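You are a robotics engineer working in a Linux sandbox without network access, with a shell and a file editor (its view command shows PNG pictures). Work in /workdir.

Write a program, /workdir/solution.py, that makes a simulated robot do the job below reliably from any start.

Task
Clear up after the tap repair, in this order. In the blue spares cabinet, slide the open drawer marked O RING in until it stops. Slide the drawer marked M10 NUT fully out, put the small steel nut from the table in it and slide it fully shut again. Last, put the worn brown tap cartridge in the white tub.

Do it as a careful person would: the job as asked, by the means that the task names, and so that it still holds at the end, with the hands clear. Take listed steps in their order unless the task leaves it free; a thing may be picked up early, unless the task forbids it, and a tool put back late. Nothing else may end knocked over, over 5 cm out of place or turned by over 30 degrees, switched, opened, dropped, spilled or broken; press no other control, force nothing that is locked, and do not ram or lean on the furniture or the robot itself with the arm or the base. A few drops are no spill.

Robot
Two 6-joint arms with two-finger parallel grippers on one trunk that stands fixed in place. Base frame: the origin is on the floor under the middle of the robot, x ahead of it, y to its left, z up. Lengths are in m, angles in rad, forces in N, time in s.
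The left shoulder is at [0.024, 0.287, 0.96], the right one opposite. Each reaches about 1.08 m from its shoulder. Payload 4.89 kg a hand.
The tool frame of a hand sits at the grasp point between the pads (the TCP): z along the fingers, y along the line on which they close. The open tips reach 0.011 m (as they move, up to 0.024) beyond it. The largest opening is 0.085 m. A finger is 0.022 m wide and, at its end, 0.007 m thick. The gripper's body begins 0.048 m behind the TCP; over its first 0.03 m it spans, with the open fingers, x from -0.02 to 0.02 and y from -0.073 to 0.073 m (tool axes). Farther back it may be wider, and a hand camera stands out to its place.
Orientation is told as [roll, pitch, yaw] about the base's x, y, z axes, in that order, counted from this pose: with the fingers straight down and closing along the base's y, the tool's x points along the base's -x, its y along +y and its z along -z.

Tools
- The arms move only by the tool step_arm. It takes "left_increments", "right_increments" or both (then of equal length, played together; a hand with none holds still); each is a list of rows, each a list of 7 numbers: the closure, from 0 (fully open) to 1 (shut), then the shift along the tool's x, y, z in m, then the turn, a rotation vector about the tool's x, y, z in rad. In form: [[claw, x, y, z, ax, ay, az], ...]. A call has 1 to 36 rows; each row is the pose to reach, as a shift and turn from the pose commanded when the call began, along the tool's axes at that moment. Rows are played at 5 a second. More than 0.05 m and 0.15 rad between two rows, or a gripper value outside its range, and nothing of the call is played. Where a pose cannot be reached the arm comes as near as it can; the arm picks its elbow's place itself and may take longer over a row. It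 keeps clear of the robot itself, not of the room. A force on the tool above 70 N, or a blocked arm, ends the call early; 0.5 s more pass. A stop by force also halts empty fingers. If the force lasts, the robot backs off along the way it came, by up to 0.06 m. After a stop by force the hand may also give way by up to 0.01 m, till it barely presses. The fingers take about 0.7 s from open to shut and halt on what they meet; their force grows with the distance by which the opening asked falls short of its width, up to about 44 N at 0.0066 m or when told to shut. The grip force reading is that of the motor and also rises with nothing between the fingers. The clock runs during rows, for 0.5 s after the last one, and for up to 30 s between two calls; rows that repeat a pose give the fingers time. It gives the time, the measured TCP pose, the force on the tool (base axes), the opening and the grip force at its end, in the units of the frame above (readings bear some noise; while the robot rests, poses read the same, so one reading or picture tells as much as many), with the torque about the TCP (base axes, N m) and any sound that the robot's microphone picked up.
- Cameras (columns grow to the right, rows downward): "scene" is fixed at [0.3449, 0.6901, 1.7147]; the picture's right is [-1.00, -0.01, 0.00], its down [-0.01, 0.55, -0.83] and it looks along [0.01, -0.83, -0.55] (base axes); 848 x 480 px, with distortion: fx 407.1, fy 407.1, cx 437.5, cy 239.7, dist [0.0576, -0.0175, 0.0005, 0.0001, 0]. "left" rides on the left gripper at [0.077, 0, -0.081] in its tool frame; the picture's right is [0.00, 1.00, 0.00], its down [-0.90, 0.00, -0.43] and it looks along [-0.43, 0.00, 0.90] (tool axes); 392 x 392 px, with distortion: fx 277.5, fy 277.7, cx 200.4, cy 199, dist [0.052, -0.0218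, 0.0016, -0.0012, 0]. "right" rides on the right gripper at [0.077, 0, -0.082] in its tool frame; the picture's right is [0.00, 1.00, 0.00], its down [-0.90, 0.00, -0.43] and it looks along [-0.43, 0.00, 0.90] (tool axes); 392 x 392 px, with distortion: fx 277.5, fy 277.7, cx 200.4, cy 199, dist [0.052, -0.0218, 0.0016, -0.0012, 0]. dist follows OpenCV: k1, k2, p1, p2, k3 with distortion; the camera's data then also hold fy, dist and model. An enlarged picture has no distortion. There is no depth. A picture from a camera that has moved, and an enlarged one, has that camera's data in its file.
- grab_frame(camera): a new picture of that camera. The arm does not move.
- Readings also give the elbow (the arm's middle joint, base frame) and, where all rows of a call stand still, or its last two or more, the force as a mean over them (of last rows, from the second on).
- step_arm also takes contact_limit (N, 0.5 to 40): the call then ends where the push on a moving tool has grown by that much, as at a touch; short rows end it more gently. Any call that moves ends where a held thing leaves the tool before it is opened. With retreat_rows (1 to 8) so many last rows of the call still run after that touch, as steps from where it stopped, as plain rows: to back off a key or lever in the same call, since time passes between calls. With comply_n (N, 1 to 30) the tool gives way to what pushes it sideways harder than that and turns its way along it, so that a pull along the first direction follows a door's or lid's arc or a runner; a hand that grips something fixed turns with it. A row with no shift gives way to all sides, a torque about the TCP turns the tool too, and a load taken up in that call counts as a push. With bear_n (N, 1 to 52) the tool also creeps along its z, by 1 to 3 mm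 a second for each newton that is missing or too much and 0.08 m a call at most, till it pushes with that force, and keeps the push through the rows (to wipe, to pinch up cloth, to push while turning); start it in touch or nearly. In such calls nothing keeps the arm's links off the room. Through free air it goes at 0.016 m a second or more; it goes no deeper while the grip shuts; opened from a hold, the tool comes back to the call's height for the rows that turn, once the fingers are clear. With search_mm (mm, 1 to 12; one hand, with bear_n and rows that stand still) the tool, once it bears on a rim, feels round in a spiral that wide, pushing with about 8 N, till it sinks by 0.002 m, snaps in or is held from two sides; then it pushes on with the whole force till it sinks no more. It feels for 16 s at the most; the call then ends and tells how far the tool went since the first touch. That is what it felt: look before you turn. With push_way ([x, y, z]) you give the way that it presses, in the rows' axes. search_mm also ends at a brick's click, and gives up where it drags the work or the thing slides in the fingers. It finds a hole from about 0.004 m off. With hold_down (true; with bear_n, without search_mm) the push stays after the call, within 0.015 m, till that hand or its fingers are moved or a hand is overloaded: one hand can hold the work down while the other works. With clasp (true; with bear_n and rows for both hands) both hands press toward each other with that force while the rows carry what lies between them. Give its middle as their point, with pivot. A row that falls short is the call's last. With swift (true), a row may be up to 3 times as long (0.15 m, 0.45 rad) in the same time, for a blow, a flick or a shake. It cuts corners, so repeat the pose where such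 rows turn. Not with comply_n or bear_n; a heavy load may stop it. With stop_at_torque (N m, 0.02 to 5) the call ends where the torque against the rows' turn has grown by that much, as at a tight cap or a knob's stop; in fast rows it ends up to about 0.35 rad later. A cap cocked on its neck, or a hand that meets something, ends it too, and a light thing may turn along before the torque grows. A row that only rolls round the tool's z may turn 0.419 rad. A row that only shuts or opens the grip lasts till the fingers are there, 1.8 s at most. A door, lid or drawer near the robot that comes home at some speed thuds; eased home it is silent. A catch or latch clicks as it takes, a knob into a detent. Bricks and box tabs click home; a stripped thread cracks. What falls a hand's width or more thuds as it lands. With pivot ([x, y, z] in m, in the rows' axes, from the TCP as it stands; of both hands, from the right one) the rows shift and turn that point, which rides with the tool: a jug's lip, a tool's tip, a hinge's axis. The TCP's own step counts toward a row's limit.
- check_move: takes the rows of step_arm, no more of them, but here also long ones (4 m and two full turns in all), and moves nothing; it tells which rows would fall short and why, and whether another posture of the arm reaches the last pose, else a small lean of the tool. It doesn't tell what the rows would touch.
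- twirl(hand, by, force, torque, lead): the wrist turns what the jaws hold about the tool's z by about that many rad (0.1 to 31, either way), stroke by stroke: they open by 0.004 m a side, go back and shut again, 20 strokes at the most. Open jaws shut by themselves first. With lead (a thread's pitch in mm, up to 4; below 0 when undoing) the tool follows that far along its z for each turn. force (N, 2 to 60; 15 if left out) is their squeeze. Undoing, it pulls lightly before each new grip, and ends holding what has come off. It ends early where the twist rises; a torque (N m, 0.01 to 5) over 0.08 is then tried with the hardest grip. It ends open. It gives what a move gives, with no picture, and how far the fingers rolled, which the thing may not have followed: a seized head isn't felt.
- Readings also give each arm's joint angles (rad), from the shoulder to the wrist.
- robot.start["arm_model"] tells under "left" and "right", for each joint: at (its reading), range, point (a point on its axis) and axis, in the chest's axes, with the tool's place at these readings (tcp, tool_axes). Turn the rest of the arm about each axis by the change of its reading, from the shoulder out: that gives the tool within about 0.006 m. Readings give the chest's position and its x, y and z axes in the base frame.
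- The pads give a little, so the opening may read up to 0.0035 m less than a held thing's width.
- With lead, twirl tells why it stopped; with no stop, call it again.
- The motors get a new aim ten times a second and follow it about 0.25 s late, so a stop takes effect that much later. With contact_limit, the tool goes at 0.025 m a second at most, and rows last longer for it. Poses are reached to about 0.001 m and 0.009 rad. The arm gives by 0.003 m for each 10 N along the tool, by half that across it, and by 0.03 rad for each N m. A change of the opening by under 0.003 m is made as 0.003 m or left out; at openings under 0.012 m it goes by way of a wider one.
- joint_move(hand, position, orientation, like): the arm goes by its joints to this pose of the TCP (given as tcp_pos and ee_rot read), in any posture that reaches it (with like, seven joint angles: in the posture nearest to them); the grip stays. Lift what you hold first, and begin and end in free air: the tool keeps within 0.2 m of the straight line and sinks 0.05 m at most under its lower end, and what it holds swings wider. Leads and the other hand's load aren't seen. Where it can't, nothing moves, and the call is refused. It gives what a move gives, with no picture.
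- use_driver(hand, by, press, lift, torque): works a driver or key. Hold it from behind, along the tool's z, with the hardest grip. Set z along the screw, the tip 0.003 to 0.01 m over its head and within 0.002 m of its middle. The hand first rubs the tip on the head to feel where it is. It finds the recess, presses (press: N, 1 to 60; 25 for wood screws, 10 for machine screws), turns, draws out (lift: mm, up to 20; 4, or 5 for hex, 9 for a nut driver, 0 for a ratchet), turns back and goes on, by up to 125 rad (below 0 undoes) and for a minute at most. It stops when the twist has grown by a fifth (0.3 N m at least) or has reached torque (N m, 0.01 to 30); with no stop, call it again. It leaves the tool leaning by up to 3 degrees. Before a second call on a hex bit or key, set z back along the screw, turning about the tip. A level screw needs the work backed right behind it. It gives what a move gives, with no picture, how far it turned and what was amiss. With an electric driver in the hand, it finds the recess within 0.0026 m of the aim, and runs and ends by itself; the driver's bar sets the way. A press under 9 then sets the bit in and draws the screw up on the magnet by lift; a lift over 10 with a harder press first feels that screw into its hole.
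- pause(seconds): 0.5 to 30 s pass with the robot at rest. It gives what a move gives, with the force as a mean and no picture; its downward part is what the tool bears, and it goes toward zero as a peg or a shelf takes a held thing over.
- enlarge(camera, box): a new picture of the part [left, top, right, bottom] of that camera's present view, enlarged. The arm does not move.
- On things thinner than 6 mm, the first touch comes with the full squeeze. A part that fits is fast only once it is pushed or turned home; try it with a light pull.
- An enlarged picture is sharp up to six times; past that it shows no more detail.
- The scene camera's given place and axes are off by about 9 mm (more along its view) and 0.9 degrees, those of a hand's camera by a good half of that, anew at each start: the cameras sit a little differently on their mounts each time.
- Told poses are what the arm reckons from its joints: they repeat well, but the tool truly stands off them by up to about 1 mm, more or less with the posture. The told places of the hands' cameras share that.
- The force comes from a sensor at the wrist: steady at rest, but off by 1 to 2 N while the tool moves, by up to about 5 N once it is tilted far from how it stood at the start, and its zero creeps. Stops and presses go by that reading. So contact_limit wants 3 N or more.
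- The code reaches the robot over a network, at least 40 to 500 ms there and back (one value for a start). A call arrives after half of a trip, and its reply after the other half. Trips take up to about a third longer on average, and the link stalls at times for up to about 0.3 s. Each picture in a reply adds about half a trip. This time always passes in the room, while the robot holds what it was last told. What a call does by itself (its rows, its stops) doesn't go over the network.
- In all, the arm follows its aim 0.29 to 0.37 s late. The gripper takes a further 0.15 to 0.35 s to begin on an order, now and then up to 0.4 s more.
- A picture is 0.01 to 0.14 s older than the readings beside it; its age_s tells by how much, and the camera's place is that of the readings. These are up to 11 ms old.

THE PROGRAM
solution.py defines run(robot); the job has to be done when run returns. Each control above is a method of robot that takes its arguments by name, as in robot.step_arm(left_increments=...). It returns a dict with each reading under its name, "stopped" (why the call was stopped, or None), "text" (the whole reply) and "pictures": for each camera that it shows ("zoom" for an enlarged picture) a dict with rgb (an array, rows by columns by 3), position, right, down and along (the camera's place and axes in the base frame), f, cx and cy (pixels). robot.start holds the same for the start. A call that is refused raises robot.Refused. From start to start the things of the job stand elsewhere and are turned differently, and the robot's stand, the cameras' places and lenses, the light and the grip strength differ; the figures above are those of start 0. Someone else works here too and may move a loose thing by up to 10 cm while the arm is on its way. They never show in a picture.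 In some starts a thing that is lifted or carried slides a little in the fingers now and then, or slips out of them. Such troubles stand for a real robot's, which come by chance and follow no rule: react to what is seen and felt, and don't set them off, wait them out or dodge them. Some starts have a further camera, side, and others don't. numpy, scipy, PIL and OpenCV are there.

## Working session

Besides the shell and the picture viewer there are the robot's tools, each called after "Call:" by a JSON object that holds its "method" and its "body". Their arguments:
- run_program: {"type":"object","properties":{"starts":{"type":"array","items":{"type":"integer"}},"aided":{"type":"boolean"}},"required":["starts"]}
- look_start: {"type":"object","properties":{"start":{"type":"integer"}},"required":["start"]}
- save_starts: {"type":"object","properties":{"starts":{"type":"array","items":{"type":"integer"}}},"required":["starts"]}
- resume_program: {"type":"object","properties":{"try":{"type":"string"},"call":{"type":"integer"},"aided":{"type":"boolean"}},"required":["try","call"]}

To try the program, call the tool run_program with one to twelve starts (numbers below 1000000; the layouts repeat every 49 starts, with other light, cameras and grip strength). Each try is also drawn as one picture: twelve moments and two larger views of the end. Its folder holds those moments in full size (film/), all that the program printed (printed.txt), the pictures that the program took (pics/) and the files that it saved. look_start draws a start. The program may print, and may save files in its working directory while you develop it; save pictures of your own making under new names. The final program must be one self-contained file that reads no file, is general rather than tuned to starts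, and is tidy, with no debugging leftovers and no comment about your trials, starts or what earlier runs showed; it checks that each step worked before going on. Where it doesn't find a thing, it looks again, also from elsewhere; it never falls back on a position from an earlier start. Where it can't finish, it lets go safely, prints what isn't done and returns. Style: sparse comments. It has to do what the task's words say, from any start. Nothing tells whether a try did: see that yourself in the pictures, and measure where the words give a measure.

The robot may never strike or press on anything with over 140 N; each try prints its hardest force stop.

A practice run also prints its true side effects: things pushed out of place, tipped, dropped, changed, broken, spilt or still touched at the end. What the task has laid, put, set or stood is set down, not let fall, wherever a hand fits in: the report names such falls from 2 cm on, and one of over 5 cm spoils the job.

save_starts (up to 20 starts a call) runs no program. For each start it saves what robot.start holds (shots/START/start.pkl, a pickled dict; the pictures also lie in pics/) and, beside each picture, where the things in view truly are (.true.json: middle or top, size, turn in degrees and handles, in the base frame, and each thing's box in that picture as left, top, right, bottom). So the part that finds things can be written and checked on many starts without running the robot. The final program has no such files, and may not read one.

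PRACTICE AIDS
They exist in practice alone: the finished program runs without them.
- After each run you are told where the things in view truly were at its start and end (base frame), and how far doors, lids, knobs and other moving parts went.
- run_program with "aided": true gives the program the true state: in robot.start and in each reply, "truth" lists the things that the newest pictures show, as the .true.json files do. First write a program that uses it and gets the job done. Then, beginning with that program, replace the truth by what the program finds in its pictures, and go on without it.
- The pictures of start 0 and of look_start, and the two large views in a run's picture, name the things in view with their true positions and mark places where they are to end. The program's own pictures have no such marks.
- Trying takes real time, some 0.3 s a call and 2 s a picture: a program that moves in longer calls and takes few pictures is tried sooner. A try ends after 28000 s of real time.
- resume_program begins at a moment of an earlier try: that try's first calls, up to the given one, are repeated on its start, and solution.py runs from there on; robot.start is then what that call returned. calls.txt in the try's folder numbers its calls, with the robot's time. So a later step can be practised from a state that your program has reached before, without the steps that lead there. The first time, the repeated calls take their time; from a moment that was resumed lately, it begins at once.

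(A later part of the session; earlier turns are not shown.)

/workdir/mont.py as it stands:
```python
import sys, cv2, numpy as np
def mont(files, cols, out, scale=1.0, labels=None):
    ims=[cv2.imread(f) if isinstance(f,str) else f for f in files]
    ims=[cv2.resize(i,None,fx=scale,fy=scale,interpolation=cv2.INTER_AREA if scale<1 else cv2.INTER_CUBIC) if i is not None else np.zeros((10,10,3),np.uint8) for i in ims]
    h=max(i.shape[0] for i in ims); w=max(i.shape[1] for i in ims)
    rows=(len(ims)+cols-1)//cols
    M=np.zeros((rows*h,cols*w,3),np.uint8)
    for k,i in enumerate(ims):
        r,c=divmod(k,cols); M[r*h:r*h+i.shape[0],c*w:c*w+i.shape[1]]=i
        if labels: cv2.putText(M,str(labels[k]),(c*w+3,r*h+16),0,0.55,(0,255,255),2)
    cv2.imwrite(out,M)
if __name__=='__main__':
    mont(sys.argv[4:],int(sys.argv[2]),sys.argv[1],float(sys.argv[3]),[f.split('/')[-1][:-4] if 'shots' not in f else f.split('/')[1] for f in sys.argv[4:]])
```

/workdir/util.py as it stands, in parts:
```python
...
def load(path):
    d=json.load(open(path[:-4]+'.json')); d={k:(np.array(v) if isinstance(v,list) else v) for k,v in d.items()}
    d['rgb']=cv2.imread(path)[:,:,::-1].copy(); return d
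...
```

Call:
{"method": "run_program", "body": {"starts": [53,54,63,64,67,68,89,92]}}

```text
start 53: the program ran to its end; ended at 369 s after 223 calls; force stops 0; side effects: none; picture: runs/008_start53/film.png
truly, at the start (base frame, m): O ring drawer middle [0.499, 0.15, 1.133], slid to 0.12 (shut 0.0, open 0.12); M10 nut drawer middle [0.619, 0.02, 1.224], slid to 0.0 (shut 0.0, open 0.12); steel nut middle [0.33, 0.232, 0.882], turned -68.0 degrees; worn tap cartridge middle [0.254, -0.028, 0.891], turned -93.0 degrees; food tub middle [0.387, -0.089, 0.912], turned 9.0 degrees; table foot drawer middle [0.619, -0.11, 1.406], slid to 0.0 (shut 0.0, open 0.12); spray rose drawer middle [0.619, -0.11, 1.315], slid to 0.0 (shut 0.0, open 0.12); rack clip drawer middle [0.619, 0.02, 1.406], slid to 0.0 (shut 0.0, open 0.12); 13 A fuse drawer middle [0.619, 0.28, 1.406], slid to 0.0 (shut 0.0, open 0.12); wall plug drawer middle [0.619, 0.15, 1.406], slid to 0.0 (shut 0.0, open 0.12); rinse jet drawer middle [0.619, 0.02, 1.315], slid to 0.0 (shut 0.0, open 0.12); cold cartridge drawer middle [0.619, 0.28, 1.315], slid to 0.0 (shut 0.0, open 0.12); spray rose middle [0.665, -0.138, 1.304], turned -66.0 degrees; wash jet drawer middle [0.619, 0.15, 1.315], slid to 0.0 (shut 0.0, open 0.12); spray rose middle [0.668, -0.08, 1.304], turned -70.0 degrees; gland nut drawer middle [0.619, -0.11, 1.224], slid to 0.0 (shut 0.0, open 0.12)
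truly, at the end (base frame, m): O ring drawer middle [0.619, 0.15, 1.133], slid to -0.0 (shut 0.0, open 0.12); M10 nut drawer middle [0.619, 0.02, 1.224], slid to -0.0 (shut 0.0, open 0.12); worn tap cartridge middle [0.254, -0.028, 0.891], turned -93.0 degrees; food tub middle [0.387, -0.089, 0.912], turned 9.0 degrees; M8 nut drawer middle [0.619, 0.15, 1.224], slid to 0.0 (shut 0.0, open 0.12); adjustable spanner middle [0.4, 0.3, 0.888], turned -96.0 degrees; wash jet drawer middle [0.619, 0.15, 1.315], slid to 0.0 (shut 0.0, open 0.12); M6 nut drawer middle [0.619, 0.28, 1.224], slid to 0.0 (shut 0.0, open 0.12); hose washer drawer middle [0.619, 0.28, 1.133], slid to 0.0 (shut 0.0, open 0.12); fibre washer drawer middle [0.619, 0.02, 1.133], slid to 0.0 (shut 0.0, open 0.12); cold cartridge drawer middle [0.619, 0.28, 1.315], slid to 0.0 (shut 0.0, open 0.12); rinse jet drawer middle [0.619, 0.02, 1.315], slid to 0.0 (shut 0.0, open 0.12); cross screwdriver middle [0.29, 0.37, 0.895], turned -82.0 degrees; wall plug drawer middle [0.619, 0.15, 1.406], slid to 0.0 (shut 0.0, open 0.12); 13 A fuse drawer middle [0.619, 0.28, 1.406], slid to 0.0 (shut 0.0, open 0.12); rack clip drawer middle [0.619, 0.02, 1.406], slid to 0.0 (shut 0.0, open 0.12)
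truly, parts that move: O ring drawer slides from 0 (shut) to 120 (open) mm: 120 at the start, -0 to 120 on the way, -0 at the end; M10 nut drawer slides from 0 (shut) to 120 (open) mm: 0 at the start, 0 to 120 on the way, -0 at the end; table foot drawer slides from 0 (shut) to 120 (open) mm: 0 at the start, 0 to 0 on the way, 0 at the end; spray rose drawer slides from 0 (shut) to 120 (open) mm: 0 at the start, 0 to 0 on the way, 0 at the end; rack clip drawer slides from 0 (shut) to 120 (open) mm: 0 at the start, 0 to 0 on the way, 0 at the end; 13 A fuse drawer slides from 0 (shut) to 120 (open) mm: 0 at the start, 0 to 0 on the way, 0 at the end; wall plug drawer slides from 0 (shut) to 120 (open) mm: 0 at the start, 0 to 0 on the way, 0 at the end; rinse jet drawer slides from 0 (shut) to 120 (open) mm: 0 at the start, 0 to 0 on the way, 0 at the end
Trying again: the cartridge keeps moving
Trying again: the cartridge keeps moving
Trying again: the cartridge keeps moving
Trying again: the cartridge keeps moving
Trying again: the cartridge keeps moving
Stopped, because the cartridge keeps moving. Not done: putting the cartridge in the tub.

start 54: the program ran to its end; ended at 161 s after 94 calls; force stops 0; side effects: none; picture: runs/008_start54/film.png
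truly, at the start (base frame, m): O ring drawer middle [0.449, 0.15, 1.133], slid to 0.12 (shut 0.0, open 0.12); M10 nut drawer middle [0.569, 0.02, 1.224], slid to 0.0 (shut 0.0, open 0.12); steel nut middle [0.367, 0.173, 0.882], turned -107.0 degrees; worn tap cartridge middle [0.273, 0.063, 0.891], turned 13.0 degrees; food tub middle [0.268, -0.094, 0.912], turned 52.0 degrees; table foot drawer middle [0.569, -0.11, 1.406], slid to 0.0 (shut 0.0, open 0.12); rack clip drawer middle [0.569, 0.02, 1.406], slid to 0.0 (shut 0.0, open 0.12); spray rose drawer middle [0.569, -0.11, 1.315], slid to 0.0 (shut 0.0, open 0.12); 13 A fuse drawer middle [0.569, 0.28, 1.406], slid to 0.0 (shut 0.0, open 0.12); wall plug drawer middle [0.569, 0.15, 1.406], slid to 0.0 (shut 0.0, open 0.12); rinse jet drawer middle [0.569, 0.02, 1.315], slid to 0.0 (shut 0.0, open 0.12); spray rose middle [0.615, -0.138, 1.304], turned -66.0 degrees; cold cartridge drawer middle [0.569, 0.28, 1.315], slid to 0.0 (shut 0.0, open 0.12); spray rose middle [0.618, -0.08, 1.304], turned -70.0 degrees; wash jet drawer middle [0.569, 0.15, 1.315], slid to 0.0 (shut 0.0, open 0.12); gland nut drawer middle [0.569, -0.11, 1.224], slid to 0.0 (shut 0.0, open 0.12)
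truly, at the end (base frame, m): O ring drawer middle [0.569, 0.15, 1.133], slid to -0.0 (shut 0.0, open 0.12); M10 nut drawer middle [0.569, 0.02, 1.224], slid to -0.0 (shut 0.0, open 0.12); steel nut middle [0.588, 0.02, 1.206], turned -31.0 degrees; worn tap cartridge middle [0.269, -0.095, 0.895], turned -31.0 degrees; food tub middle [0.268, -0.094, 0.912], turned 52.0 degrees; M8 nut drawer middle [0.569, 0.15, 1.224], slid to 0.0 (shut 0.0, open 0.12); adjustable spanner middle [0.35, 0.3, 0.888], turned -96.0 degrees; wash jet drawer middle [0.569, 0.15, 1.315], slid to 0.0 (shut 0.0, open 0.12); M6 nut drawer middle [0.569, 0.28, 1.224], slid to 0.0 (shut 0.0, open 0.12); fibre washer drawer middle [0.569, 0.02, 1.133], slid to 0.0 (shut 0.0, open 0.12); hose washer drawer middle [0.569, 0.28, 1.133], slid to 0.0 (shut 0.0, open 0.12); rinse jet drawer middle [0.569, 0.02, 1.315], slid to 0.0 (shut 0.0, open 0.12); cold cartridge drawer middle [0.569, 0.28, 1.315], slid to 0.0 (shut 0.0, open 0.12); cross screwdriver middle [0.24, 0.37, 0.895], turned -82.0 degrees; table foot drawer middle [0.569, -0.11, 1.406], slid to 0.0 (shut 0.0, open 0.12); wall plug drawer middle [0.569, 0.15, 1.406], slid to 0.0 (shut 0.0, open 0.12)
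truly, parts that move: O ring drawer slides from 0 (shut) to 120 (open) mm: 120 at the start, -0 to 120 on the way, -0 at the end; M10 nut drawer slides from 0 (shut) to 120 (open) mm: 0 at the start, 0 to 120 on the way, -0 at the end; table foot drawer slides from 0 (shut) to 120 (open) mm: 0 at the start, 0 to 0 on the way, 0 at the end; rack clip drawer slides from 0 (shut) to 120 (open) mm: 0 at the start, 0 to 0 on the way, 0 at the end; spray rose drawer slides from 0 (shut) to 120 (open) mm: 0 at the start, 0 to 0 on the way, 0 at the end; 13 A fuse drawer slides from 0 (shut) to 120 (open) mm: 0 at the start, 0 to 0 on the way, 0 at the end; wall plug drawer slides from 0 (shut) to 120 (open) mm: 0 at the start, 0 to 0 on the way, 0 at the end; rinse jet drawer slides from 0 (shut) to 120 (open) mm: 0 at the start, 0 to 0 on the way, 0 at the end

start 63: the program ran to its end; ended at 726 s after 640 calls; force stops 0; side effects: none; picture: runs/008_start63/film.png
truly, at the start (base frame, m): O ring drawer middle [0.499, 0.2, 1.133], slid to 0.12 (shut 0.0, open 0.12); M10 nut drawer middle [0.619, 0.07, 1.224], slid to 0.0 (shut 0.0, open 0.12); steel nut middle [0.41, -0.022, 0.882], turned 93.0 degrees; worn tap cartridge middle [0.285, 0.109, 0.891], turned -83.0 degrees; food tub middle [0.293, -0.029, 0.912], turned 169.0 degrees; gland nut drawer middle [0.619, -0.06, 1.224], slid to 0.0 (shut 0.0, open 0.12); spray rose drawer middle [0.619, -0.06, 1.315], slid to 0.0 (shut 0.0, open 0.12); drain seal drawer middle [0.619, -0.06, 1.133], slid to 0.0 (shut 0.0, open 0.12); table foot drawer middle [0.619, -0.06, 1.406], slid to 0.0 (shut 0.0, open 0.12); wall plug drawer middle [0.619, 0.2, 1.406], slid to 0.0 (shut 0.0, open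 0.12); 13 A fuse drawer middle [0.619, 0.33, 1.406], slid to 0.0 (shut 0.0, open 0.12); wash jet drawer middle [0.619, 0.2, 1.315], slid to 0.0 (shut 0.0, open 0.12); M10 nut middle [0.665, 0.043, 1.207], turned -120.0 degrees; cold cartridge drawer middle [0.619, 0.33, 1.315], slid to 0.0 (shut 0.0, open 0.12); rack clip drawer middle [0.619, 0.07, 1.406], slid to 0.0 (shut 0.0, open 0.12); rinse jet drawer middle [0.619, 0.07, 1.315], slid to 0.0 (shut 0.0, open 0.12)
truly, at the end (base frame, m): O ring drawer middle [0.619, 0.2, 1.133], slid to -0.0 (shut 0.0, open 0.12); M10 nut drawer middle [0.619, 0.07, 1.224], slid to -0.0 (shut 0.0, open 0.12); steel nut middle [0.613, 0.07, 1.213], turned -65.0 degrees; worn tap cartridge middle [0.285, 0.109, 0.891], turned -83.0 degrees; food tub middle [0.293, -0.029, 0.912], turned 169.0 degrees; M8 nut drawer middle [0.619, 0.2, 1.224], slid to 0.0 (shut 0.0, open 0.12); O ring seal middle [0.612, 0.231, 1.114], turned -144.0 degrees; fibre washer drawer middle [0.619, 0.07, 1.133], slid to 0.0 (shut 0.0, open 0.12); wash jet drawer middle [0.619, 0.2, 1.315], slid to 0.0 (shut 0.0, open 0.12); rinse jet drawer middle [0.619, 0.07, 1.315], slid to 0.0 (shut 0.0, open 0.12); adjustable spanner middle [0.4, 0.35, 0.888], turned -96.0 degrees; M6 nut drawer middle [0.619, 0.33, 1.224], slid to 0.0 (shut 0.0, open 0.12); hose washer drawer middle [0.619, 0.33, 1.133], slid to 0.0 (shut 0.0, open 0.12); O ring seal middle [0.665, 0.227, 1.114], turned -8.0 degrees; gland nut drawer middle [0.619, -0.06, 1.224], slid to 0.0 (shut 0.0, open 0.12); drain seal drawer middle [0.619, -0.06, 1.133], slid to 0.0 (shut 0.0, open 0.12)
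truly, parts that move: O ring drawer slides from 0 (shut) to 120 (open) mm: 120 at the start, -0 to 120 on the way, -0 at the end; M10 nut drawer slides from 0 (shut) to 120 (open) mm: 0 at the start, 0 to 120 on the way, -0 at the end; gland nut drawer slides from 0 (shut) to 120 (open) mm: 0 at the start, 0 to 0 on the way, 0 at the end; spray rose drawer slides from 0 (shut) to 120 (open) mm: 0 at the start, 0 to 0 on the way, 0 at the end; drain seal drawer slides from 0 (shut) to 120 (open) mm: 0 at the start, 0 to 0 on the way, 0 at the end; table foot drawer slides from 0 (shut) to 120 (open) mm: 0 at the start, 0 to 0 on the way, 0 at the end; wall plug drawer slides from 0 (shut) to 120 (open) mm: 0 at the start, 0 to 0 on the way, 0 at the end; 13 A fuse drawer slides from 0 (shut) to 120 (open) mm: 0 at the start, 0 to 0 on the way, 0 at the end
Trying again: it slipped out of the fingers
Trying again: it slipped out of the fingers
Trying again: the nut can't be reached with the drawer out
Trying again: the fingers didn't get down beside the nut
Trying again: the fingers didn't get down beside the nut
Stopped, because the fingers didn't get down beside the nut. Not done: putting the nut in the pulled-out M10 NUT drawer; shutting the M10 NUT drawer; putting the cartridge in the tub.

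start 64: the program ran to its end; ended at 212 s after 116 calls; force stops 0; side effects: none; picture: runs/008_start64/film.png
truly, at the start (base frame, m): O ring drawer middle [0.449, 0.15, 1.133], slid to 0.12 (shut 0.0, open 0.12); M10 nut drawer middle [0.569, 0.02, 1.224], slid to 0.0 (shut 0.0, open 0.12); M10 nut drawer top [0.59, 0.02, 1.203], turned -90.0 degrees; worn tap cartridge middle [0.206, 0.137, 0.891], turned 40.0 degrees; food tub middle [0.34, -0.059, 0.912], turned 95.0 degrees; gland nut drawer middle [0.569, -0.11, 1.224], slid to 0.0 (shut 0.0, open 0.12); spray rose drawer middle [0.569, -0.11, 1.315], slid to 0.0 (shut 0.0, open 0.12); drain seal drawer middle [0.569, -0.11, 1.133], slid to 0.0 (shut 0.0, open 0.12); wall plug drawer middle [0.569, 0.15, 1.406], slid to 0.0 (shut 0.0, open 0.12); table foot drawer middle [0.569, -0.11, 1.406], slid to 0.0 (shut 0.0, open 0.12); 13 A fuse drawer middle [0.569, 0.28, 1.406], slid to 0.0 (shut 0.0, open 0.12); wash jet drawer middle [0.569, 0.15, 1.315], slid to 0.0 (shut 0.0, open 0.12); rack clip drawer middle [0.569, 0.02, 1.406], slid to 0.0 (shut 0.0, open 0.12); cold cartridge drawer middle [0.569, 0.28, 1.315], slid to 0.0 (shut 0.0, open 0.12); rinse jet middle [0.613, -0.007, 1.304], turned -84.0 degrees; cold tap cartridge middle [0.585, 0.251, 1.306], turned 0.0 degrees
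truly, at the end (base frame, m): O ring drawer middle [0.569, 0.15, 1.133], slid to -0.0 (shut 0.0, open 0.12); M10 nut drawer middle [0.569, 0.02, 1.224], slid to -0.0 (shut 0.0, open 0.12); worn tap cartridge middle [0.338, -0.059, 0.895], turned 10.0 degrees; food tub middle [0.34, -0.059, 0.912], turned 95.0 degrees; M8 nut drawer middle [0.569, 0.15, 1.224], slid to 0.0 (shut 0.0, open 0.12); adjustable spanner middle [0.35, 0.3, 0.888], turned -96.0 degrees; wash jet drawer middle [0.569, 0.15, 1.315], slid to 0.0 (shut 0.0, open 0.12); M6 nut drawer middle [0.569, 0.28, 1.224], slid to 0.0 (shut 0.0, open 0.12); hose washer drawer middle [0.569, 0.28, 1.133], slid to 0.0 (shut 0.0, open 0.12); fibre washer drawer middle [0.569, 0.02, 1.133], slid to 0.0 (shut 0.0, open 0.12); cold cartridge drawer middle [0.569, 0.28, 1.315], slid to 0.0 (shut 0.0, open 0.12); rinse jet drawer middle [0.569, 0.02, 1.315], slid to 0.0 (shut 0.0, open 0.12); cross screwdriver middle [0.24, 0.37, 0.895], turned -82.0 degrees; table foot drawer middle [0.569, -0.11, 1.406], slid to 0.0 (shut 0.0, open 0.12); wall plug drawer middle [0.569, 0.15, 1.406], slid to 0.0 (shut 0.0, open 0.12); spray rose drawer middle [0.569, -0.11, 1.315], slid to 0.0 (shut 0.0, open 0.12)
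truly, parts that move: O ring drawer slides from 0 (shut) to 120 (open) mm: 120 at the start, -0 to 120 on the way, -0 at the end; M10 nut drawer slides from 0 (shut) to 120 (open) mm: 0 at the start, 0 to 120 on the way, -0 at the end; gland nut drawer slides from 0 (shut) to 120 (open) mm: 0 at the start, 0 to 0 on the way, 0 at the end; spray rose drawer slides from 0 (shut) to 120 (open) mm: 0 at the start, 0 to 0 on the way, 0 at the end; drain seal drawer slides from 0 (shut) to 120 (open) mm: 0 at the start, 0 to 0 on the way, 0 at the end; wall plug drawer slides from 0 (shut) to 120 (open) mm: 0 at the start, 0 to 0 on the way, 0 at the end; table foot drawer slides from 0 (shut) to 120 (open) mm: 0 at the start, 0 to 0 on the way, 0 at the end; 13 A fuse drawer slides from 0 (shut) to 120 (open) mm: 0 at the start, 0 to 0 on the way, 0 at the end

start 67: the program ran to its end; ended at 166 s after 94 calls; force stops 0; side effects: none; picture: runs/008_start67/film.png
truly, at the start (base frame, m): O ring drawer middle [0.449, 0.15, 1.133], slid to 0.12 (shut 0.0, open 0.12); M10 nut drawer middle [0.569, 0.02, 1.224], slid to 0.0 (shut 0.0, open 0.12); steel nut middle [0.193, 0.037, 0.882], turned 177.0 degrees; worn tap cartridge middle [0.256, 0.206, 0.891], turned 37.0 degrees; food tub middle [0.312, -0.062, 0.912], turned -3.0 degrees; gland nut drawer middle [0.569, -0.11, 1.224], slid to 0.0 (shut 0.0, open 0.12); spray rose drawer middle [0.569, -0.11, 1.315], slid to 0.0 (shut 0.0, open 0.12); drain seal drawer middle [0.569, -0.11, 1.133], slid to 0.0 (shut 0.0, open 0.12); wall plug drawer middle [0.569, 0.15, 1.406], slid to 0.0 (shut 0.0, open 0.12); table foot drawer middle [0.569, -0.11, 1.406], slid to 0.0 (shut 0.0, open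 0.12); 13 A fuse drawer middle [0.569, 0.28, 1.406], slid to 0.0 (shut 0.0, open 0.12); table foot middle [0.616, -0.079, 1.397], turned -90.0 degrees; wash jet drawer middle [0.569, 0.15, 1.315], slid to 0.0 (shut 0.0, open 0.12); cold cartridge drawer middle [0.569, 0.28, 1.315], slid to 0.0 (shut 0.0, open 0.12); rack clip drawer middle [0.569, 0.02, 1.406], slid to 0.0 (shut 0.0, open 0.12); cold tap cartridge middle [0.585, 0.251, 1.306], turned 0.0 degrees
truly, at the end (base frame, m): O ring drawer middle [0.569, 0.15, 1.133], slid to -0.0 (shut 0.0, open 0.12); M10 nut drawer middle [0.569, 0.02, 1.224], slid to -0.0 (shut 0.0, open 0.12); worn tap cartridge middle [0.311, -0.062, 0.895], turned 36.0 degrees; food tub middle [0.312, -0.062, 0.912], turned -4.0 degrees; M8 nut drawer middle [0.569, 0.15, 1.224], slid to 0.0 (shut 0.0, open 0.12); O ring seal middle [0.566, 0.15, 1.114], turned -141.0 degrees; adjustable spanner middle [0.35, 0.3, 0.888], turned -96.0 degrees; wash jet drawer middle [0.569, 0.15, 1.315], slid to 0.0 (shut 0.0, open 0.12); fibre washer drawer middle [0.569, 0.02, 1.133], slid to 0.0 (shut 0.0, open 0.12); M6 nut drawer middle [0.569, 0.28, 1.224], slid to 0.0 (shut 0.0, open 0.12); hose washer drawer middle [0.569, 0.28, 1.133], slid to 0.0 (shut 0.0, open 0.12); O ring seal middle [0.612, 0.12, 1.114], turned -121.0 degrees; O ring seal middle [0.615, 0.148, 1.114], turned -136.0 degrees; rinse jet drawer middle [0.569, 0.02, 1.315], slid to 0.0 (shut 0.0, open 0.12); cold cartridge drawer middle [0.569, 0.28, 1.315], slid to 0.0 (shut 0.0, open 0.12); cross screwdriver middle [0.24, 0.37, 0.895], turned -82.0 degrees
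truly, parts that move: O ring drawer slides from 0 (shut) to 120 (open) mm: 120 at the start, -0 to 120 on the way, -0 at the end; M10 nut drawer slides from 0 (shut) to 120 (open) mm: 0 at the start, 0 to 120 on the way, -0 at the end; gland nut drawer slides from 0 (shut) to 120 (open) mm: 0 at the start, 0 to 0 on the way, 0 at the end; spray rose drawer slides from 0 (shut) to 120 (open) mm: 0 at the start, 0 to 0 on the way, 0 at the end; drain seal drawer slides from 0 (shut) to 120 (open) mm: 0 at the start, 0 to 0 on the way, 0 at the end; wall plug drawer slides from 0 (shut) to 120 (open) mm: 0 at the start, 0 to 0 on the way, 0 at the end; table foot drawer slides from 0 (shut) to 120 (open) mm: 0 at the start, 0 to 0 on the way, 0 at the end; 13 A fuse drawer slides from 0 (shut) to 120 (open) mm: 0 at the start, 0 to 0 on the way, 0 at the end

start 68: the program ran to its end; ended at 213 s after 114 calls; force stops 0; side effects: none; picture: runs/008_start68/film.png
truly, at the start (base frame, m): O ring drawer middle [0.499, 0.2, 1.133], slid to 0.12 (shut 0.0, open 0.12); M10 nut drawer middle [0.619, 0.07, 1.224], slid to 0.0 (shut 0.0, open 0.12); steel nut middle [0.284, -0.009, 0.882], turned -10.0 degrees; worn tap cartridge middle [0.34, 0.149, 0.891], turned -20.0 degrees; food tub middle [0.393, -0.001, 0.912], turned 8.0 degrees; gland nut drawer middle [0.619, -0.06, 1.224], slid to 0.0 (shut 0.0, open 0.12); spray rose drawer middle [0.619, -0.06, 1.315], slid to 0.0 (shut 0.0, open 0.12); drain seal drawer middle [0.619, -0.06, 1.133], slid to 0.0 (shut 0.0, open 0.12); table foot drawer middle [0.619, -0.06, 1.406], slid to 0.0 (shut 0.0, open 0.12); wall plug drawer middle [0.619, 0.2, 1.406], slid to 0.0 (shut 0.0, open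 0.12); 13 A fuse drawer middle [0.619, 0.33, 1.406], slid to 0.0 (shut 0.0, open 0.12); table foot middle [0.666, -0.029, 1.397], turned -90.0 degrees; wash jet drawer middle [0.619, 0.2, 1.315], slid to 0.0 (shut 0.0, open 0.12); rack clip drawer middle [0.619, 0.07, 1.406], slid to 0.0 (shut 0.0, open 0.12); cold cartridge drawer middle [0.619, 0.33, 1.315], slid to 0.0 (shut 0.0, open 0.12); rinse jet drawer middle [0.619, 0.07, 1.315], slid to 0.0 (shut 0.0, open 0.12)
truly, at the end (base frame, m): O ring drawer middle [0.619, 0.2, 1.133], slid to -0.0 (shut 0.0, open 0.12); M10 nut drawer middle [0.619, 0.07, 1.224], slid to -0.0 (shut 0.0, open 0.12); worn tap cartridge middle [0.389, -0.001, 0.895], turned 10.0 degrees; food tub middle [0.393, -0.001, 0.912], turned 8.0 degrees; M8 nut drawer middle [0.619, 0.2, 1.224], slid to 0.0 (shut 0.0, open 0.12); O ring seal middle [0.616, 0.2, 1.114], turned -141.0 degrees; fibre washer drawer middle [0.619, 0.07, 1.133], slid to 0.0 (shut 0.0, open 0.12); wash jet drawer middle [0.619, 0.2, 1.315], slid to 0.0 (shut 0.0, open 0.12); rinse jet drawer middle [0.619, 0.07, 1.315], slid to 0.0 (shut 0.0, open 0.12); adjustable spanner middle [0.4, 0.35, 0.888], turned -96.0 degrees; O ring seal middle [0.662, 0.17, 1.114], turned -121.0 degrees; M6 nut drawer middle [0.619, 0.33, 1.224], slid to 0.0 (shut 0.0, open 0.12); hose washer drawer middle [0.619, 0.33, 1.133], slid to 0.0 (shut 0.0, open 0.12); O ring seal middle [0.665, 0.198, 1.114], turned -136.0 degrees; O ring seal middle [0.665, 0.227, 1.114], turned -8.0 degrees; gland nut drawer middle [0.619, -0.06, 1.224], slid to 0.0 (shut 0.0, open 0.12)
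truly, parts that move: O ring drawer slides from 0 (shut) to 120 (open) mm: 120 at the start, -0 to 120 on the way, -0 at the end; M10 nut drawer slides from 0 (shut) to 120 (open) mm: 0 at the start, 0 to 120 on the way, -0 at the end; gland nut drawer slides from 0 (shut) to 120 (open) mm: 0 at the start, 0 to 0 on the way, 0 at the end; spray rose drawer slides from 0 (shut) to 120 (open) mm: 0 at the start, 0 to 0 on the way, 0 at the end; drain seal drawer slides from 0 (shut) to 120 (open) mm: 0 at the start, 0 to 0 on the way, 0 at the end; table foot drawer slides from 0 (shut) to 120 (open) mm: 0 at the start, 0 to 0 on the way, 0 at the end; wall plug drawer slides from 0 (shut) to 120 (open) mm: 0 at the start, 0 to 0 on the way, 0 at the end; 13 A fuse drawer slides from 0 (shut) to 120 (open) mm: 0 at the start, 0 to 0 on the way, 0 at the end

start 89: the program ran to its end; ended at 169 s after 93 calls; force stops 0; side effects: none; picture: runs/008_start89/film.png
truly, at the start (base frame, m): O ring drawer middle [0.749, 0.1, 1.133], slid to 0.12 (shut 0.0, open 0.12); M10 nut drawer middle [0.869, -0.03, 1.224], slid to 0.0 (shut 0.0, open 0.12); steel nut middle [0.682, 0.111, 0.882], turned -157.0 degrees; worn tap cartridge middle [0.678, 0.011, 0.891], turned -165.0 degrees; food tub middle [0.604, -0.138, 0.912], turned 176.0 degrees
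truly, at the end (base frame, m): O ring drawer middle [0.869, 0.1, 1.133], slid to -0.0 (shut 0.0, open 0.12); M10 nut drawer middle [0.869, -0.03, 1.224], slid to -0.0 (shut 0.0, open 0.12); steel nut middle [0.887, -0.03, 1.206], turned -21.0 degrees; worn tap cartridge middle [0.603, -0.139, 0.895], turned 179.0 degrees; food tub middle [0.604, -0.138, 0.912], turned 176.0 degrees; M8 nut drawer middle [0.869, 0.1, 1.224], slid to 0.0 (shut 0.0, open 0.12); O ring seal middle [0.866, 0.1, 1.114], turned -141.0 degrees; adjustable spanner middle [0.65, 0.25, 0.888], turned -96.0 degrees; M6 nut drawer middle [0.869, 0.23, 1.224], slid to 0.0 (shut 0.0, open 0.12); hose washer drawer middle [0.869, 0.23, 1.133], slid to 0.0 (shut 0.0, open 0.12); wash jet drawer middle [0.869, 0.1, 1.315], slid to 0.0 (shut 0.0, open 0.12); cross screwdriver middle [0.54, 0.32, 0.895], turned -82.0 degrees; cold cartridge drawer middle [0.869, 0.23, 1.315], slid to 0.0 (shut 0.0, open 0.12); cold tap cartridge middle [0.885, 0.201, 1.306], turned 0.0 degrees; fibre washer drawer middle [0.869, -0.03, 1.133], slid to 0.0 (shut 0.0, open 0.12); O ring seal middle [0.915, 0.098, 1.114], turned -136.0 degrees
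truly, parts that move: O ring drawer slides from 0 (shut) to 120 (open) mm: 120 at the start, -0 to 120 on the way, -0 at the end; M10 nut drawer slides from 0 (shut) to 120 (open) mm: 0 at the start, 0 to 120 on the way, -0 at the end; wash jet drawer slides from 0 (shut) to 120 (open) mm: 0 at the start, 0 to 0 on the way, 0 at the end; M8 nut drawer slides from 0 (shut) to 120 (open) mm: 0 at the start, 0 to 0 on the way, 0 at the end; rinse jet drawer slides from 0 (shut) to 120 (open) mm: 0 at the start, 0 to 0 on the way, 0 at the end; wall plug drawer slides from 0 (shut) to 120 (open) mm: 0 at the start, 0 to 0 on the way, 0 at the end; rack clip drawer slides from 0 (shut) to 120 (open) mm: 0 at the start, 0 to 0 on the way, 0 at the end; fibre washer drawer slides from 0 (shut) to 120 (open) mm: 0 at the start, 0 to 0 on the way, 0 at the end

start 92: the program ran to its end; ended at 222 s after 134 calls; force stops 0; side effects: none; picture: runs/008_start92/film.png
truly, at the start (base frame, m): O ring drawer middle [0.749, 0.1, 1.133], slid to 0.12 (shut 0.0, open 0.12); M10 nut drawer middle [0.869, -0.03, 1.224], slid to 0.0 (shut 0.0, open 0.12); steel nut middle [0.62, -0.051, 0.882], turned 178.0 degrees; worn tap cartridge middle [0.533, -0.042, 0.891], turned -12.0 degrees; food tub middle [0.64, -0.16, 0.912], turned -90.0 degrees
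truly, at the end (base frame, m): O ring drawer middle [0.869, 0.1, 1.133], slid to -0.0 (shut 0.0, open 0.12); M10 nut drawer middle [0.869, -0.03, 1.224], slid to -0.0 (shut 0.0, open 0.12); worn tap cartridge middle [0.637, -0.16, 0.895], turned -12.0 degrees; food tub middle [0.64, -0.16, 0.912], turned -90.0 degrees; M8 nut drawer middle [0.869, 0.1, 1.224], slid to 0.0 (shut 0.0, open 0.12); adjustable spanner middle [0.65, 0.25, 0.888], turned -96.0 degrees; M6 nut drawer middle [0.869, 0.23, 1.224], slid to 0.0 (shut 0.0, open 0.12); hose washer drawer middle [0.869, 0.23, 1.133], slid to 0.0 (shut 0.0, open 0.12); cross screwdriver middle [0.54, 0.32, 0.895], turned -82.0 degrees; wash jet drawer middle [0.869, 0.1, 1.315], slid to 0.0 (shut 0.0, open 0.12); cold cartridge drawer middle [0.869, 0.23, 1.315], slid to 0.0 (shut 0.0, open 0.12); fibre washer drawer middle [0.869, -0.03, 1.133], slid to 0.0 (shut 0.0, open 0.12); M5 nut drawer middle [0.869, 0.36, 1.224], slid to 0.0 (shut 0.0, open 0.12); tap washer drawer middle [0.869, 0.36, 1.133], slid to 0.0 (shut 0.0, open 0.12); rinse jet drawer middle [0.869, -0.03, 1.315], slid to 0.0 (shut 0.0, open 0.12); wall plug drawer middle [0.869, 0.1, 1.406], slid to 0.0 (shut 0.0, open 0.12)
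truly, parts that move: O ring drawer slides from 0 (shut) to 120 (open) mm: 120 at the start, -0 to 120 on the way, -0 at the end; M10 nut drawer slides from 0 (shut) to 120 (open) mm: 0 at the start, 0 to 120 on the way, -0 at the end; wash jet drawer slides from 0 (shut) to 120 (open) mm: 0 at the start, 0 to 0 on the way, 0 at the end; rinse jet drawer slides from 0 (shut) to 120 (open) mm: 0 at the start, 0 to 0 on the way, 0 at the end; wall plug drawer slides from 0 (shut) to 120 (open) mm: 0 at the start, 0 to 0 on the way, 0 at the end; M8 nut drawer slides from 0 (shut) to 120 (open) mm: 0 at the start, 0 to 0 on the way, 0 at the end; rack clip drawer slides from 0 (shut) to 120 (open) mm: 0 at the start, 0 to 0 on the way, 0 at the end; cold cartridge drawer slides from 0 (shut) to 120 (open) mm: 0 at the start, 0 to 0 on the way, 0 at the end
Trying again: it slipped out of the fingers
```

```bash
cd /workdir; echo 53; awk '/== nut_into/{f=1} f' runs/008_start53/log.txt | head -48 | cut -c1-150; echo; echo 63; grep -v "nut 0\.[0-4]\| tub \|feel False" runs/008_start63/log.txt | cut -c1-130 | head -75; echo; echo 92;  grep -v "nut 0\.[0-4]\| tub \|feel False\|brown\|shape" runs/008_start92/log.txt | cut -c1-130
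```

```text
53
[114] == nut_into_drawer None out {(0, 0): np.float64(0.11989250083529353)}
[126] feel False err [ 0.1 -0.2 -0.3] F [-1.1, -0.6, 2.2] gap 0.0144 
[129] feel True err [-11.    0.2   0.1] F [-1.3, -0.5, 2.5] gap 0.0144 stopped in row 12 (left hand): the force on the tool changed
[131] == shut None out {}
  #11 tub 0.73 [ 0.3865 -0.0883] 9
  #12 tub 0.38 [ 0.3872 -0.0876] 8
  #12 brown 0.77 [ 0.2553 -0.0312] 270 pale 1.69 | 0.48 [0.2573 0.0088] 80 pale 1.55 | 0.48 [ 0.6733 -0.0872] 100 pale 1.30
  #13 brown 0.80 [ 0.2541 -0.0294] 266 pale 1.60
    shape 0.53
[137] choose [ 0.2525 -0.0239  0.9052] [-34.  -5. -82.] gap 0.038 cost 56.3 via 1
  #14 tub 0.28 [ 0.356  -0.1023] 101
  #14 brown 0.68 [ 0.255  -0.0407] 270 pale 1.49 | 0.43 [ 0.259  -0.0007] 80 pale 1.15
  #15 brown 0.67 [ 0.2538 -0.0425] 268 pale 1.54
    shape 0.44
[143] choose [ 0.2538 -0.0425  0.891 ] [ 0.  0. -2.] gap 0.0854 cost 77.0 via 1
  #16 tub 0.22 [ 0.3558 -0.0935] 7
  #16 brown 0.76 [ 0.2554 -0.0282] 270 pale 2.19 | 0.46 [0.2594 0.0118] 80 pale 1.33
  #17 brown 0.84 [ 0.2548 -0.0264] 266 pale 1.90
    shape 0.66
[149] choose [ 0.2532 -0.021   0.9052] [-34.  -5. -82.] gap 0.038 cost 53.4 via 1
  #18 tub 0.27 [ 0.3569 -0.1016] 101
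  #18 brown 0.68 [ 0.2538 -0.0413] 270 pale 1.57 | 0.43 [ 0.2598 -0.0013] 80 pale 1.18
  #19 brown 0.67 [ 0.2538 -0.0425] 268 pale 1.56
    shape 0.44
[155] choose [ 0.2538 -0.0425  0.891 ] [ 0.  0. -2.] gap 0.0854 cost 76.9 via 1
  #20 tub 0.22 [ 0.3551 -0.0941] 7
  #20 brown 0.76 [ 0.2555 -0.0268] 270 pale 2.15 | 0.43 [0.2595 0.0132] 80 pale 1.23
  #21 brown 0.84 [ 0.2543 -0.0268] 266 pale 1.88
    shape 0.65
[161] choose [ 0.2527 -0.0213  0.9052] [-34.  -5. -82.] gap 0.038 cost 53.4 via 1
  #22 tub 0.28 [ 0.357  -0.1013] 101
  #22 brown 0.68 [ 0.2537 -0.04  ] 270 pale 1.53 | 0.42 [0.2577 0.    ] 80 pale 1.11
  #23 brown 0.67 [ 0.2543 -0.0424] 268 pale 1.56
    shape 0.44
PRINT Trying again: the cartridge keeps moving
  #24 tub 0.73 [ 0.3869 -0.0887] 9
  #25 tub 0.38 [ 0.3876 -0.0874] 8
  #25 brown 0.77 [ 0.2551 -0.031 ] 270 pale 1.70 | 0.50 [ 0.6731 -0.087 ] 100 pale 1.31 | 0.49 [0.2591 0.009 ] 80 pale 1.67
  #26 brown 0.80 [ 0.2539 -0.0292] 266 pale 1.60
    shape 0.55
[176] choose [ 0.2523 -0.0237  0.9052] [-34.  -5. -82.] gap 0.038 cost 55.0 via 1
  #27 tub 0.27 [ 0.3562 -0.102 ] 101
  #27 brown 0.68 [ 0.2552 -0.0411] 270 pale 1.55 | 0.44 [ 0.2592 -0.0011] 80 pale 1.12
  #28 brown 0.67 [ 0.2546 -0.0423] 268 pale 1.57
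    shape 0.44
[182] choose [ 0.2546 -0.0423  0.891 ] [ 0.  0. -2.] gap 0.0854 cost 77.8 via 1
  #29 tub 0.22 [ 0.3551 -0.0944] 7
  #29 brown 0.75 [ 0.2563 -0.027 ] 270 pale 2.05 | 0.42 [0.2583 0.013 ] 80 pale 1.27

63
cabinet [0.5606 0.0704 1.2424] yaw 0.24 cells 8 lens [-0.0024  0.0043  0.0062 -0.0112 -0.0016  0.003 ]
label O RING ((1, -1), np.float64(0.12)) [0.5601 0.2004 1.1514]
label M10 NUT ((0, 0), np.float64(0.004)) [0.5606 0.0704 1.2424]
[39] feel True err [-10.   -0.7  -0.1] F [-4.8, -4.0, 0.2] gap 0.0139 stopped in row 13 (left hand): the force on the tool changed
[41] == shut None out {}
  #17 nut 0.51 [ 0.2096 -0.1056] 45
  #19 nut 0.78 [ 0.4101 -0.0217] 5
[63] choose NONE
[63] == upright_with_drawer_out False out {}
[63] choose [ 0.4101 -0.0217  0.9039] [  0.   0. -10.] gap 0.028 cost 30.2 via 1
  #21 nut 0.69 [ 0.4115 -0.0219] 0
[69] choose [ 0.4115 -0.0219  0.9039] [  0.   0. -10.] gap 0.028 cost 26.9 via 1
[81] feel True err [-0.5 -0.3  7.3] F [-0.3, -0.7, 1.2] gap 0.0279 stopped in row 12 (left hand): the force on the tool changed
[81] descend 0.3
[84] fingers 0.000 -> 0.0115
[86] choose [0.3152 0.2197 0.9054] [ -0.   0. -10.] gap 0.0115 cost -54.6 via 1
[98] feel True err [ 0.4 -0.2  6.5] F [-0.6, -1.2, 0.6] gap 0.0115 stopped in row 18 (left hand): the force on the tool changed
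[98] descend -0.5
[100] fingers 0.024 -> 0.0229
[102] == set_aside None out {}
  #23 nut 0.74 [0.316  0.2205] 5
[113] fingers 0.000 -> 0.0319
[122] feel True err [29.8  0.6 -0.5] F [-2.2, -5.1, 1.9] gap 0.0319 stopped in row 13 (left hand): the force on the tool changed
[124] fingers 0.060 -> 0.0605
[125] == pull_out None out {(0, 0): 0.12}
[125] choose [0.316  0.2205 0.9039] [0. 0. 0.] gap 0.028 cost 0.3 via 1
  #25 nut 0.89 [0.3156 0.2203] 5
[129] choose [0.3156 0.2203 0.9039] [0. 0. 0.] gap 0.028 cost 2.4 via 1
[140] feel True err [-0.1 -0.1  7.1] F [-0.5, -0.2, 0.4] gap 0.0285 stopped in row 10 (left hand): the force on the tool changed
[140] descend 0.1
[144] fingers 0.000 -> 0.0121
[145] choose [0.5037 0.0702 1.2387] [  0. -14.   0.] gap 0.02 cost 7.1 via 3
PRINT Trying again: it slipped out of the fingers
  #28 nut 0.86 [0.3223 0.1899] 35
[154] choose [0.3223 0.1899 0.9039] [  0.   0. -80.] gap 0.028 cost 3.1 via 1
  #30 nut 0.87 [0.3221 0.1887] 35
[160] choose [0.3221 0.1887 0.9039] [   0.    0. -100.] gap 0.028 cost 4.9 via 1
[171] feel True err [-0.4 -0.5  7.2] F [-0.2, -0.7, 0.4] gap 0.0276 stopped in row 10 (left hand): the force on the tool changed
[171] descend 0.2
[174] fingers 0.000 -> 0.0115
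[176] choose [0.5037 0.0702 1.2387] [  0. -14.   0.] gap 0.02 cost 8.8 via 3
[182] choose [0.5141 0.0702 1.239 ] [  0. -18.   0.] gap 0.02 cost 16.9 via 1
PRINT Trying again: it slipped out of the fingers
[202] no way to [0.4306 0.05   1.07  ] [ 0. -8. 80.]
[202] no way to [ 0.4306 -0.15    1.07  ] [ 0. -8. 80.]
[202] no way to [0.4306 0.05   1.07  ] [  0.  -8. -80.]
  #65 nut 0.57 [ 0.5224 -0.0133] 15
[240] choose NONE
[256] feel True err [-10.4  -0.2  -0.1] F [-5.1, -3.6, 0.9] gap 0.0139 stopped in row 12 (left hand): the force on the tool change
[258] == shut None out {}
PRINT Trying again: the nut can't be reached with the drawer out
  #111 nut 0.58 [ 0.5224 -0.0134] 25
[328] choose NONE
[328] == upright_with_drawer_out False out {}
[328] choose [ 0.5209 -0.0139  0.906 ] [  5. -15.  20.] gap 0.028 cost 32.1 via 1
  #121 nut 0.52 [ 0.2093 -0.1054] 30
  #163 nut 0.58 [ 0.5225 -0.0135] 20
[403] choose [ 0.521 -0.014  0.906] [  5. -15.  20.] gap 0.028 cost 30.3 via 1
[410] feel True err [-8.2 -3.3 32.7] F [-1.2, -1.3, 0.6] gap 0.0276 stopped in row 15 (left hand): the force on the tool changed
[410] descend 40.4
PRINT Trying again: the fingers didn't get down beside the nut
  #210 nut 0.59 [ 0.5227 -0.0132] 25
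[482] choose NONE
[482] == upright_with_drawer_out False out {}
[482] choose [ 0.5212 -0.0137  0.906 ] [  5. -15.  20.] gap 0.028 cost 32.1 via 1
  #262 nut 0.59 [ 0.5228 -0.0131] 25
[558] choose [ 0.5213 -0.0136  0.906 ] [  5. -15.  20.] gap 0.028 cost 32.0 via 1
[566] feel True err [-8.  -3.1 32.6] F [-0.9, -1.3, 0.4] gap 0.0276 stopped in row 15 (left hand): the force on the tool changed
[566] descend 40.3
PRINT Trying again: the fingers didn't get down beside the nut
  #309 nut 0.57 [ 0.5228 -0.0135] 20
[638] choose NONE
[638] == upright_with_drawer_out False out {}
[638] choose [ 0.5213 -0.014   0.906 ] [  5. -15.  20.] gap 0.028 cost 30.7 via 1
  #361 nut 0.57 [ 0.5226 -0.0133] 25

92
cabinet [0.8098 0.1004 1.3333] yaw 0.03 cells 15 lens [ 0.0018  0.0014  0.0025 -0.0059 -0.001   0.0024]
label O RING ((0, -2), np.float64(0.12)) [0.8098 0.1004 1.1513]
label M10 NUT ((-1, -1), np.float64(0.004)) [ 0.8099 -0.0296  1.2423]
[36] feel True err [-9.6 -0.1 -0.4] F [2.1, -0.3, 1.4] gap 0.0132 stopped in row 13 (left hand): the force on the tool changed
[37] == shut None out {}
  #7 nut 0.84 [ 0.6209 -0.0512] 30
[42] choose [ 0.6209 -0.0496  0.906 ] [-16.  -0. -90.] gap 0.028 cost 38.2 via 1
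[42] == upright_with_drawer_out False out {}
[42] choose [ 0.6209 -0.0496  0.906 ] [-16.  -0. -90.] gap 0.028 cost 38.2 via 1
  #9 nut 0.89 [ 0.6203 -0.0518] 30
[48] choose [ 0.6203 -0.0502  0.906 ] [-16.  -0. -90.] gap 0.028 cost 38.5 via 1
[58] feel True err [-0.3  0.5  6.9] F [-0.2, -1.3, 1.9] gap 0.0276 stopped in row 13 (left hand): the force on the tool changed
[58] descend -0.1
[60] fingers 0.000 -> 0.012
[62] choose [0.5447 0.0625 0.907 ] [-16.  -4. -75.] gap 0.012 cost -55.7 via 1
[74] feel True err [-0.1  1.3  6.7] F [0.4, -0.6, 2.1] gap 0.012 stopped in row 19 (left hand): the force on the tool changed
[74] descend -0.3
[75] fingers 0.024 -> 0.0236
[76] == set_aside None out {}
  #11 nut 0.75 [0.5455 0.0629] 45
[88] fingers 0.000 -> 0.032
[96] feel True err [30.7 -0.4 -0.3] F [4.0, -1.9, 1.1] gap 0.032 stopped in row 12 (left hand): the force on the tool changed
[97] fingers 0.060 -> 0.0596
[98] == pull_out None out {(-1, -1): np.float64(0.11926972211125485)}
[98] choose [0.5455 0.0629 0.9039] [ 0.  0. 40.] gap 0.028 cost 1.7 via 1
  #13 nut 0.80 [0.5455 0.0637] 45
[102] choose [0.5455 0.0637 0.9039] [ 0.  0. 40.] gap 0.028 cost 5.9 via 1
[112] feel True err [ 0.4 -0.   7. ] F [0.0, 0.0, 1.7] gap 0.0276 stopped in row 11 (left hand): the force on the tool changed
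[112] descend 0.0
[114] fingers 0.000 -> 0.0112
[116] choose [ 0.7452 -0.0296  1.239 ] [  0. -26.   0.] gap 0.02 cost 12.1 via 3
PRINT Trying again: it slipped out of the fingers
  #16 nut 0.81 [0.5427 0.0132] 15
[124] choose [0.5427 0.0132 0.9039] [ 0.  0. 60.] gap 0.028 cost 3.1 via 1
  #18 nut 0.74 [0.5417 0.0142] 15
[128] choose [0.5417 0.0142 0.9039] [ 0.  0. 10.] gap 0.028 cost 8.5 via 1
[139] feel True err [-0.6  0.1  7. ] F [0.1, 0.0, 0.7] gap 0.0281 stopped in row 10 (left hand): the force on the tool changed
[139] descend 0.0
[142] fingers 0.000 -> 0.0112
[143] choose [ 0.7452 -0.0296  1.239 ] [  0. -26.   0.] gap 0.02 cost 11.5 via 3
[149] choose [ 0.7542 -0.0296  1.239 ] [  0. -26.   0.] gap 0.02 cost 15.6 via 1
[160] feel True err [-1.9  0.4  6.8] F [1.6, -0.5, 1.9] gap 0.0112 stopped in row 18 (left hand): the force on the tool changed
[160] descend -0.2
[161] fingers 0.023 -> 0.0232
[163] == nut_into_drawer None out {(-1, -1): np.float64(0.11926972211125485)}
[177] feel True err [-9.7 -0.4  0.4] F [1.7, -0.1, 1.0] gap 0.014 stopped in row 13 (left hand): the force on the tool changed
[178] == shut None out {}
[183] choose [ 0.539  -0.0436  0.9029] [  0.   0. -12.] gap 0.038 cost 1.6 via 1
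[186] choose [ 0.5394 -0.0433  0.9029] [  0.   0. -12.] gap 0.038 cost 1.7 via 1
[196] feel True err [-0.1 -0.1  7.2] F [0.2, -0.1, 1.2] gap 0.038 stopped in row 11 (left hand): the force on the tool changed
[196] descend 0.2
[199] fingers 0.000 -> 0.02
[200] choose [ 0.6438 -0.1615  0.9059] [  0.   0. -12.] gap 0.032 cost 0.2 via 1
[212] feel True err [-0.3  0.  11.3] F [0.4, 0.2, 0.7] gap 0.02 stopped in row 21 (left hand): the force on the tool changed
[212] descend 4.3
[214] fingers 0.032 -> 0.032
[218] == cartridge_into_tub None out {}
```

```bash
cd /workdir; cat > vw.py <<'E'
import sys,pickle,glob
from mont import mont
def views(run): return pickle.load(open(f'runs/{run}/views.pkl','rb'))
if __name__=='__main__':
    ims=[];lab=[]
    for a in sys.argv[3:]:
        run,ks=a.split(':'); V=views(run)
        for k in ks.split(','): ims.append(V[int(k)]['rgb'][:,:,::-1].copy()); lab.append(f"{run.split('start')[1]} #{k}")
    mont(ims,int(sys.argv[1]),'v/a.png',float(sys.argv[2]),lab)
E
python3 vw.py 5 0.75 008_start63:17,19,21,31,65,111 008_start53:14,15 008_start92:19 008_start54:10; cat runs/008_*/log.txt | grep -o "nut 0\.[5-9]." | sort | uniq -c | tr '\n' ' '
```

```text
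      1 nut 0.51       1 nut 0.52       3 nut 0.57       2 nut 0.58       2 nut 0.59       1 nut 0.68       2 nut 0.69       2 nut 0.73       2 nut 0.74       2 nut 0.75       1 nut 0.77       2 nut 0.78       2 nut 0.79       2 nut 0.80       1 nut 0.81       1 nut 0.83       2 nut 0.84       2 nut 0.86       2 nut 0.87       1 nut 0.88       2 nut 0.89       1 nut 0.90 
```

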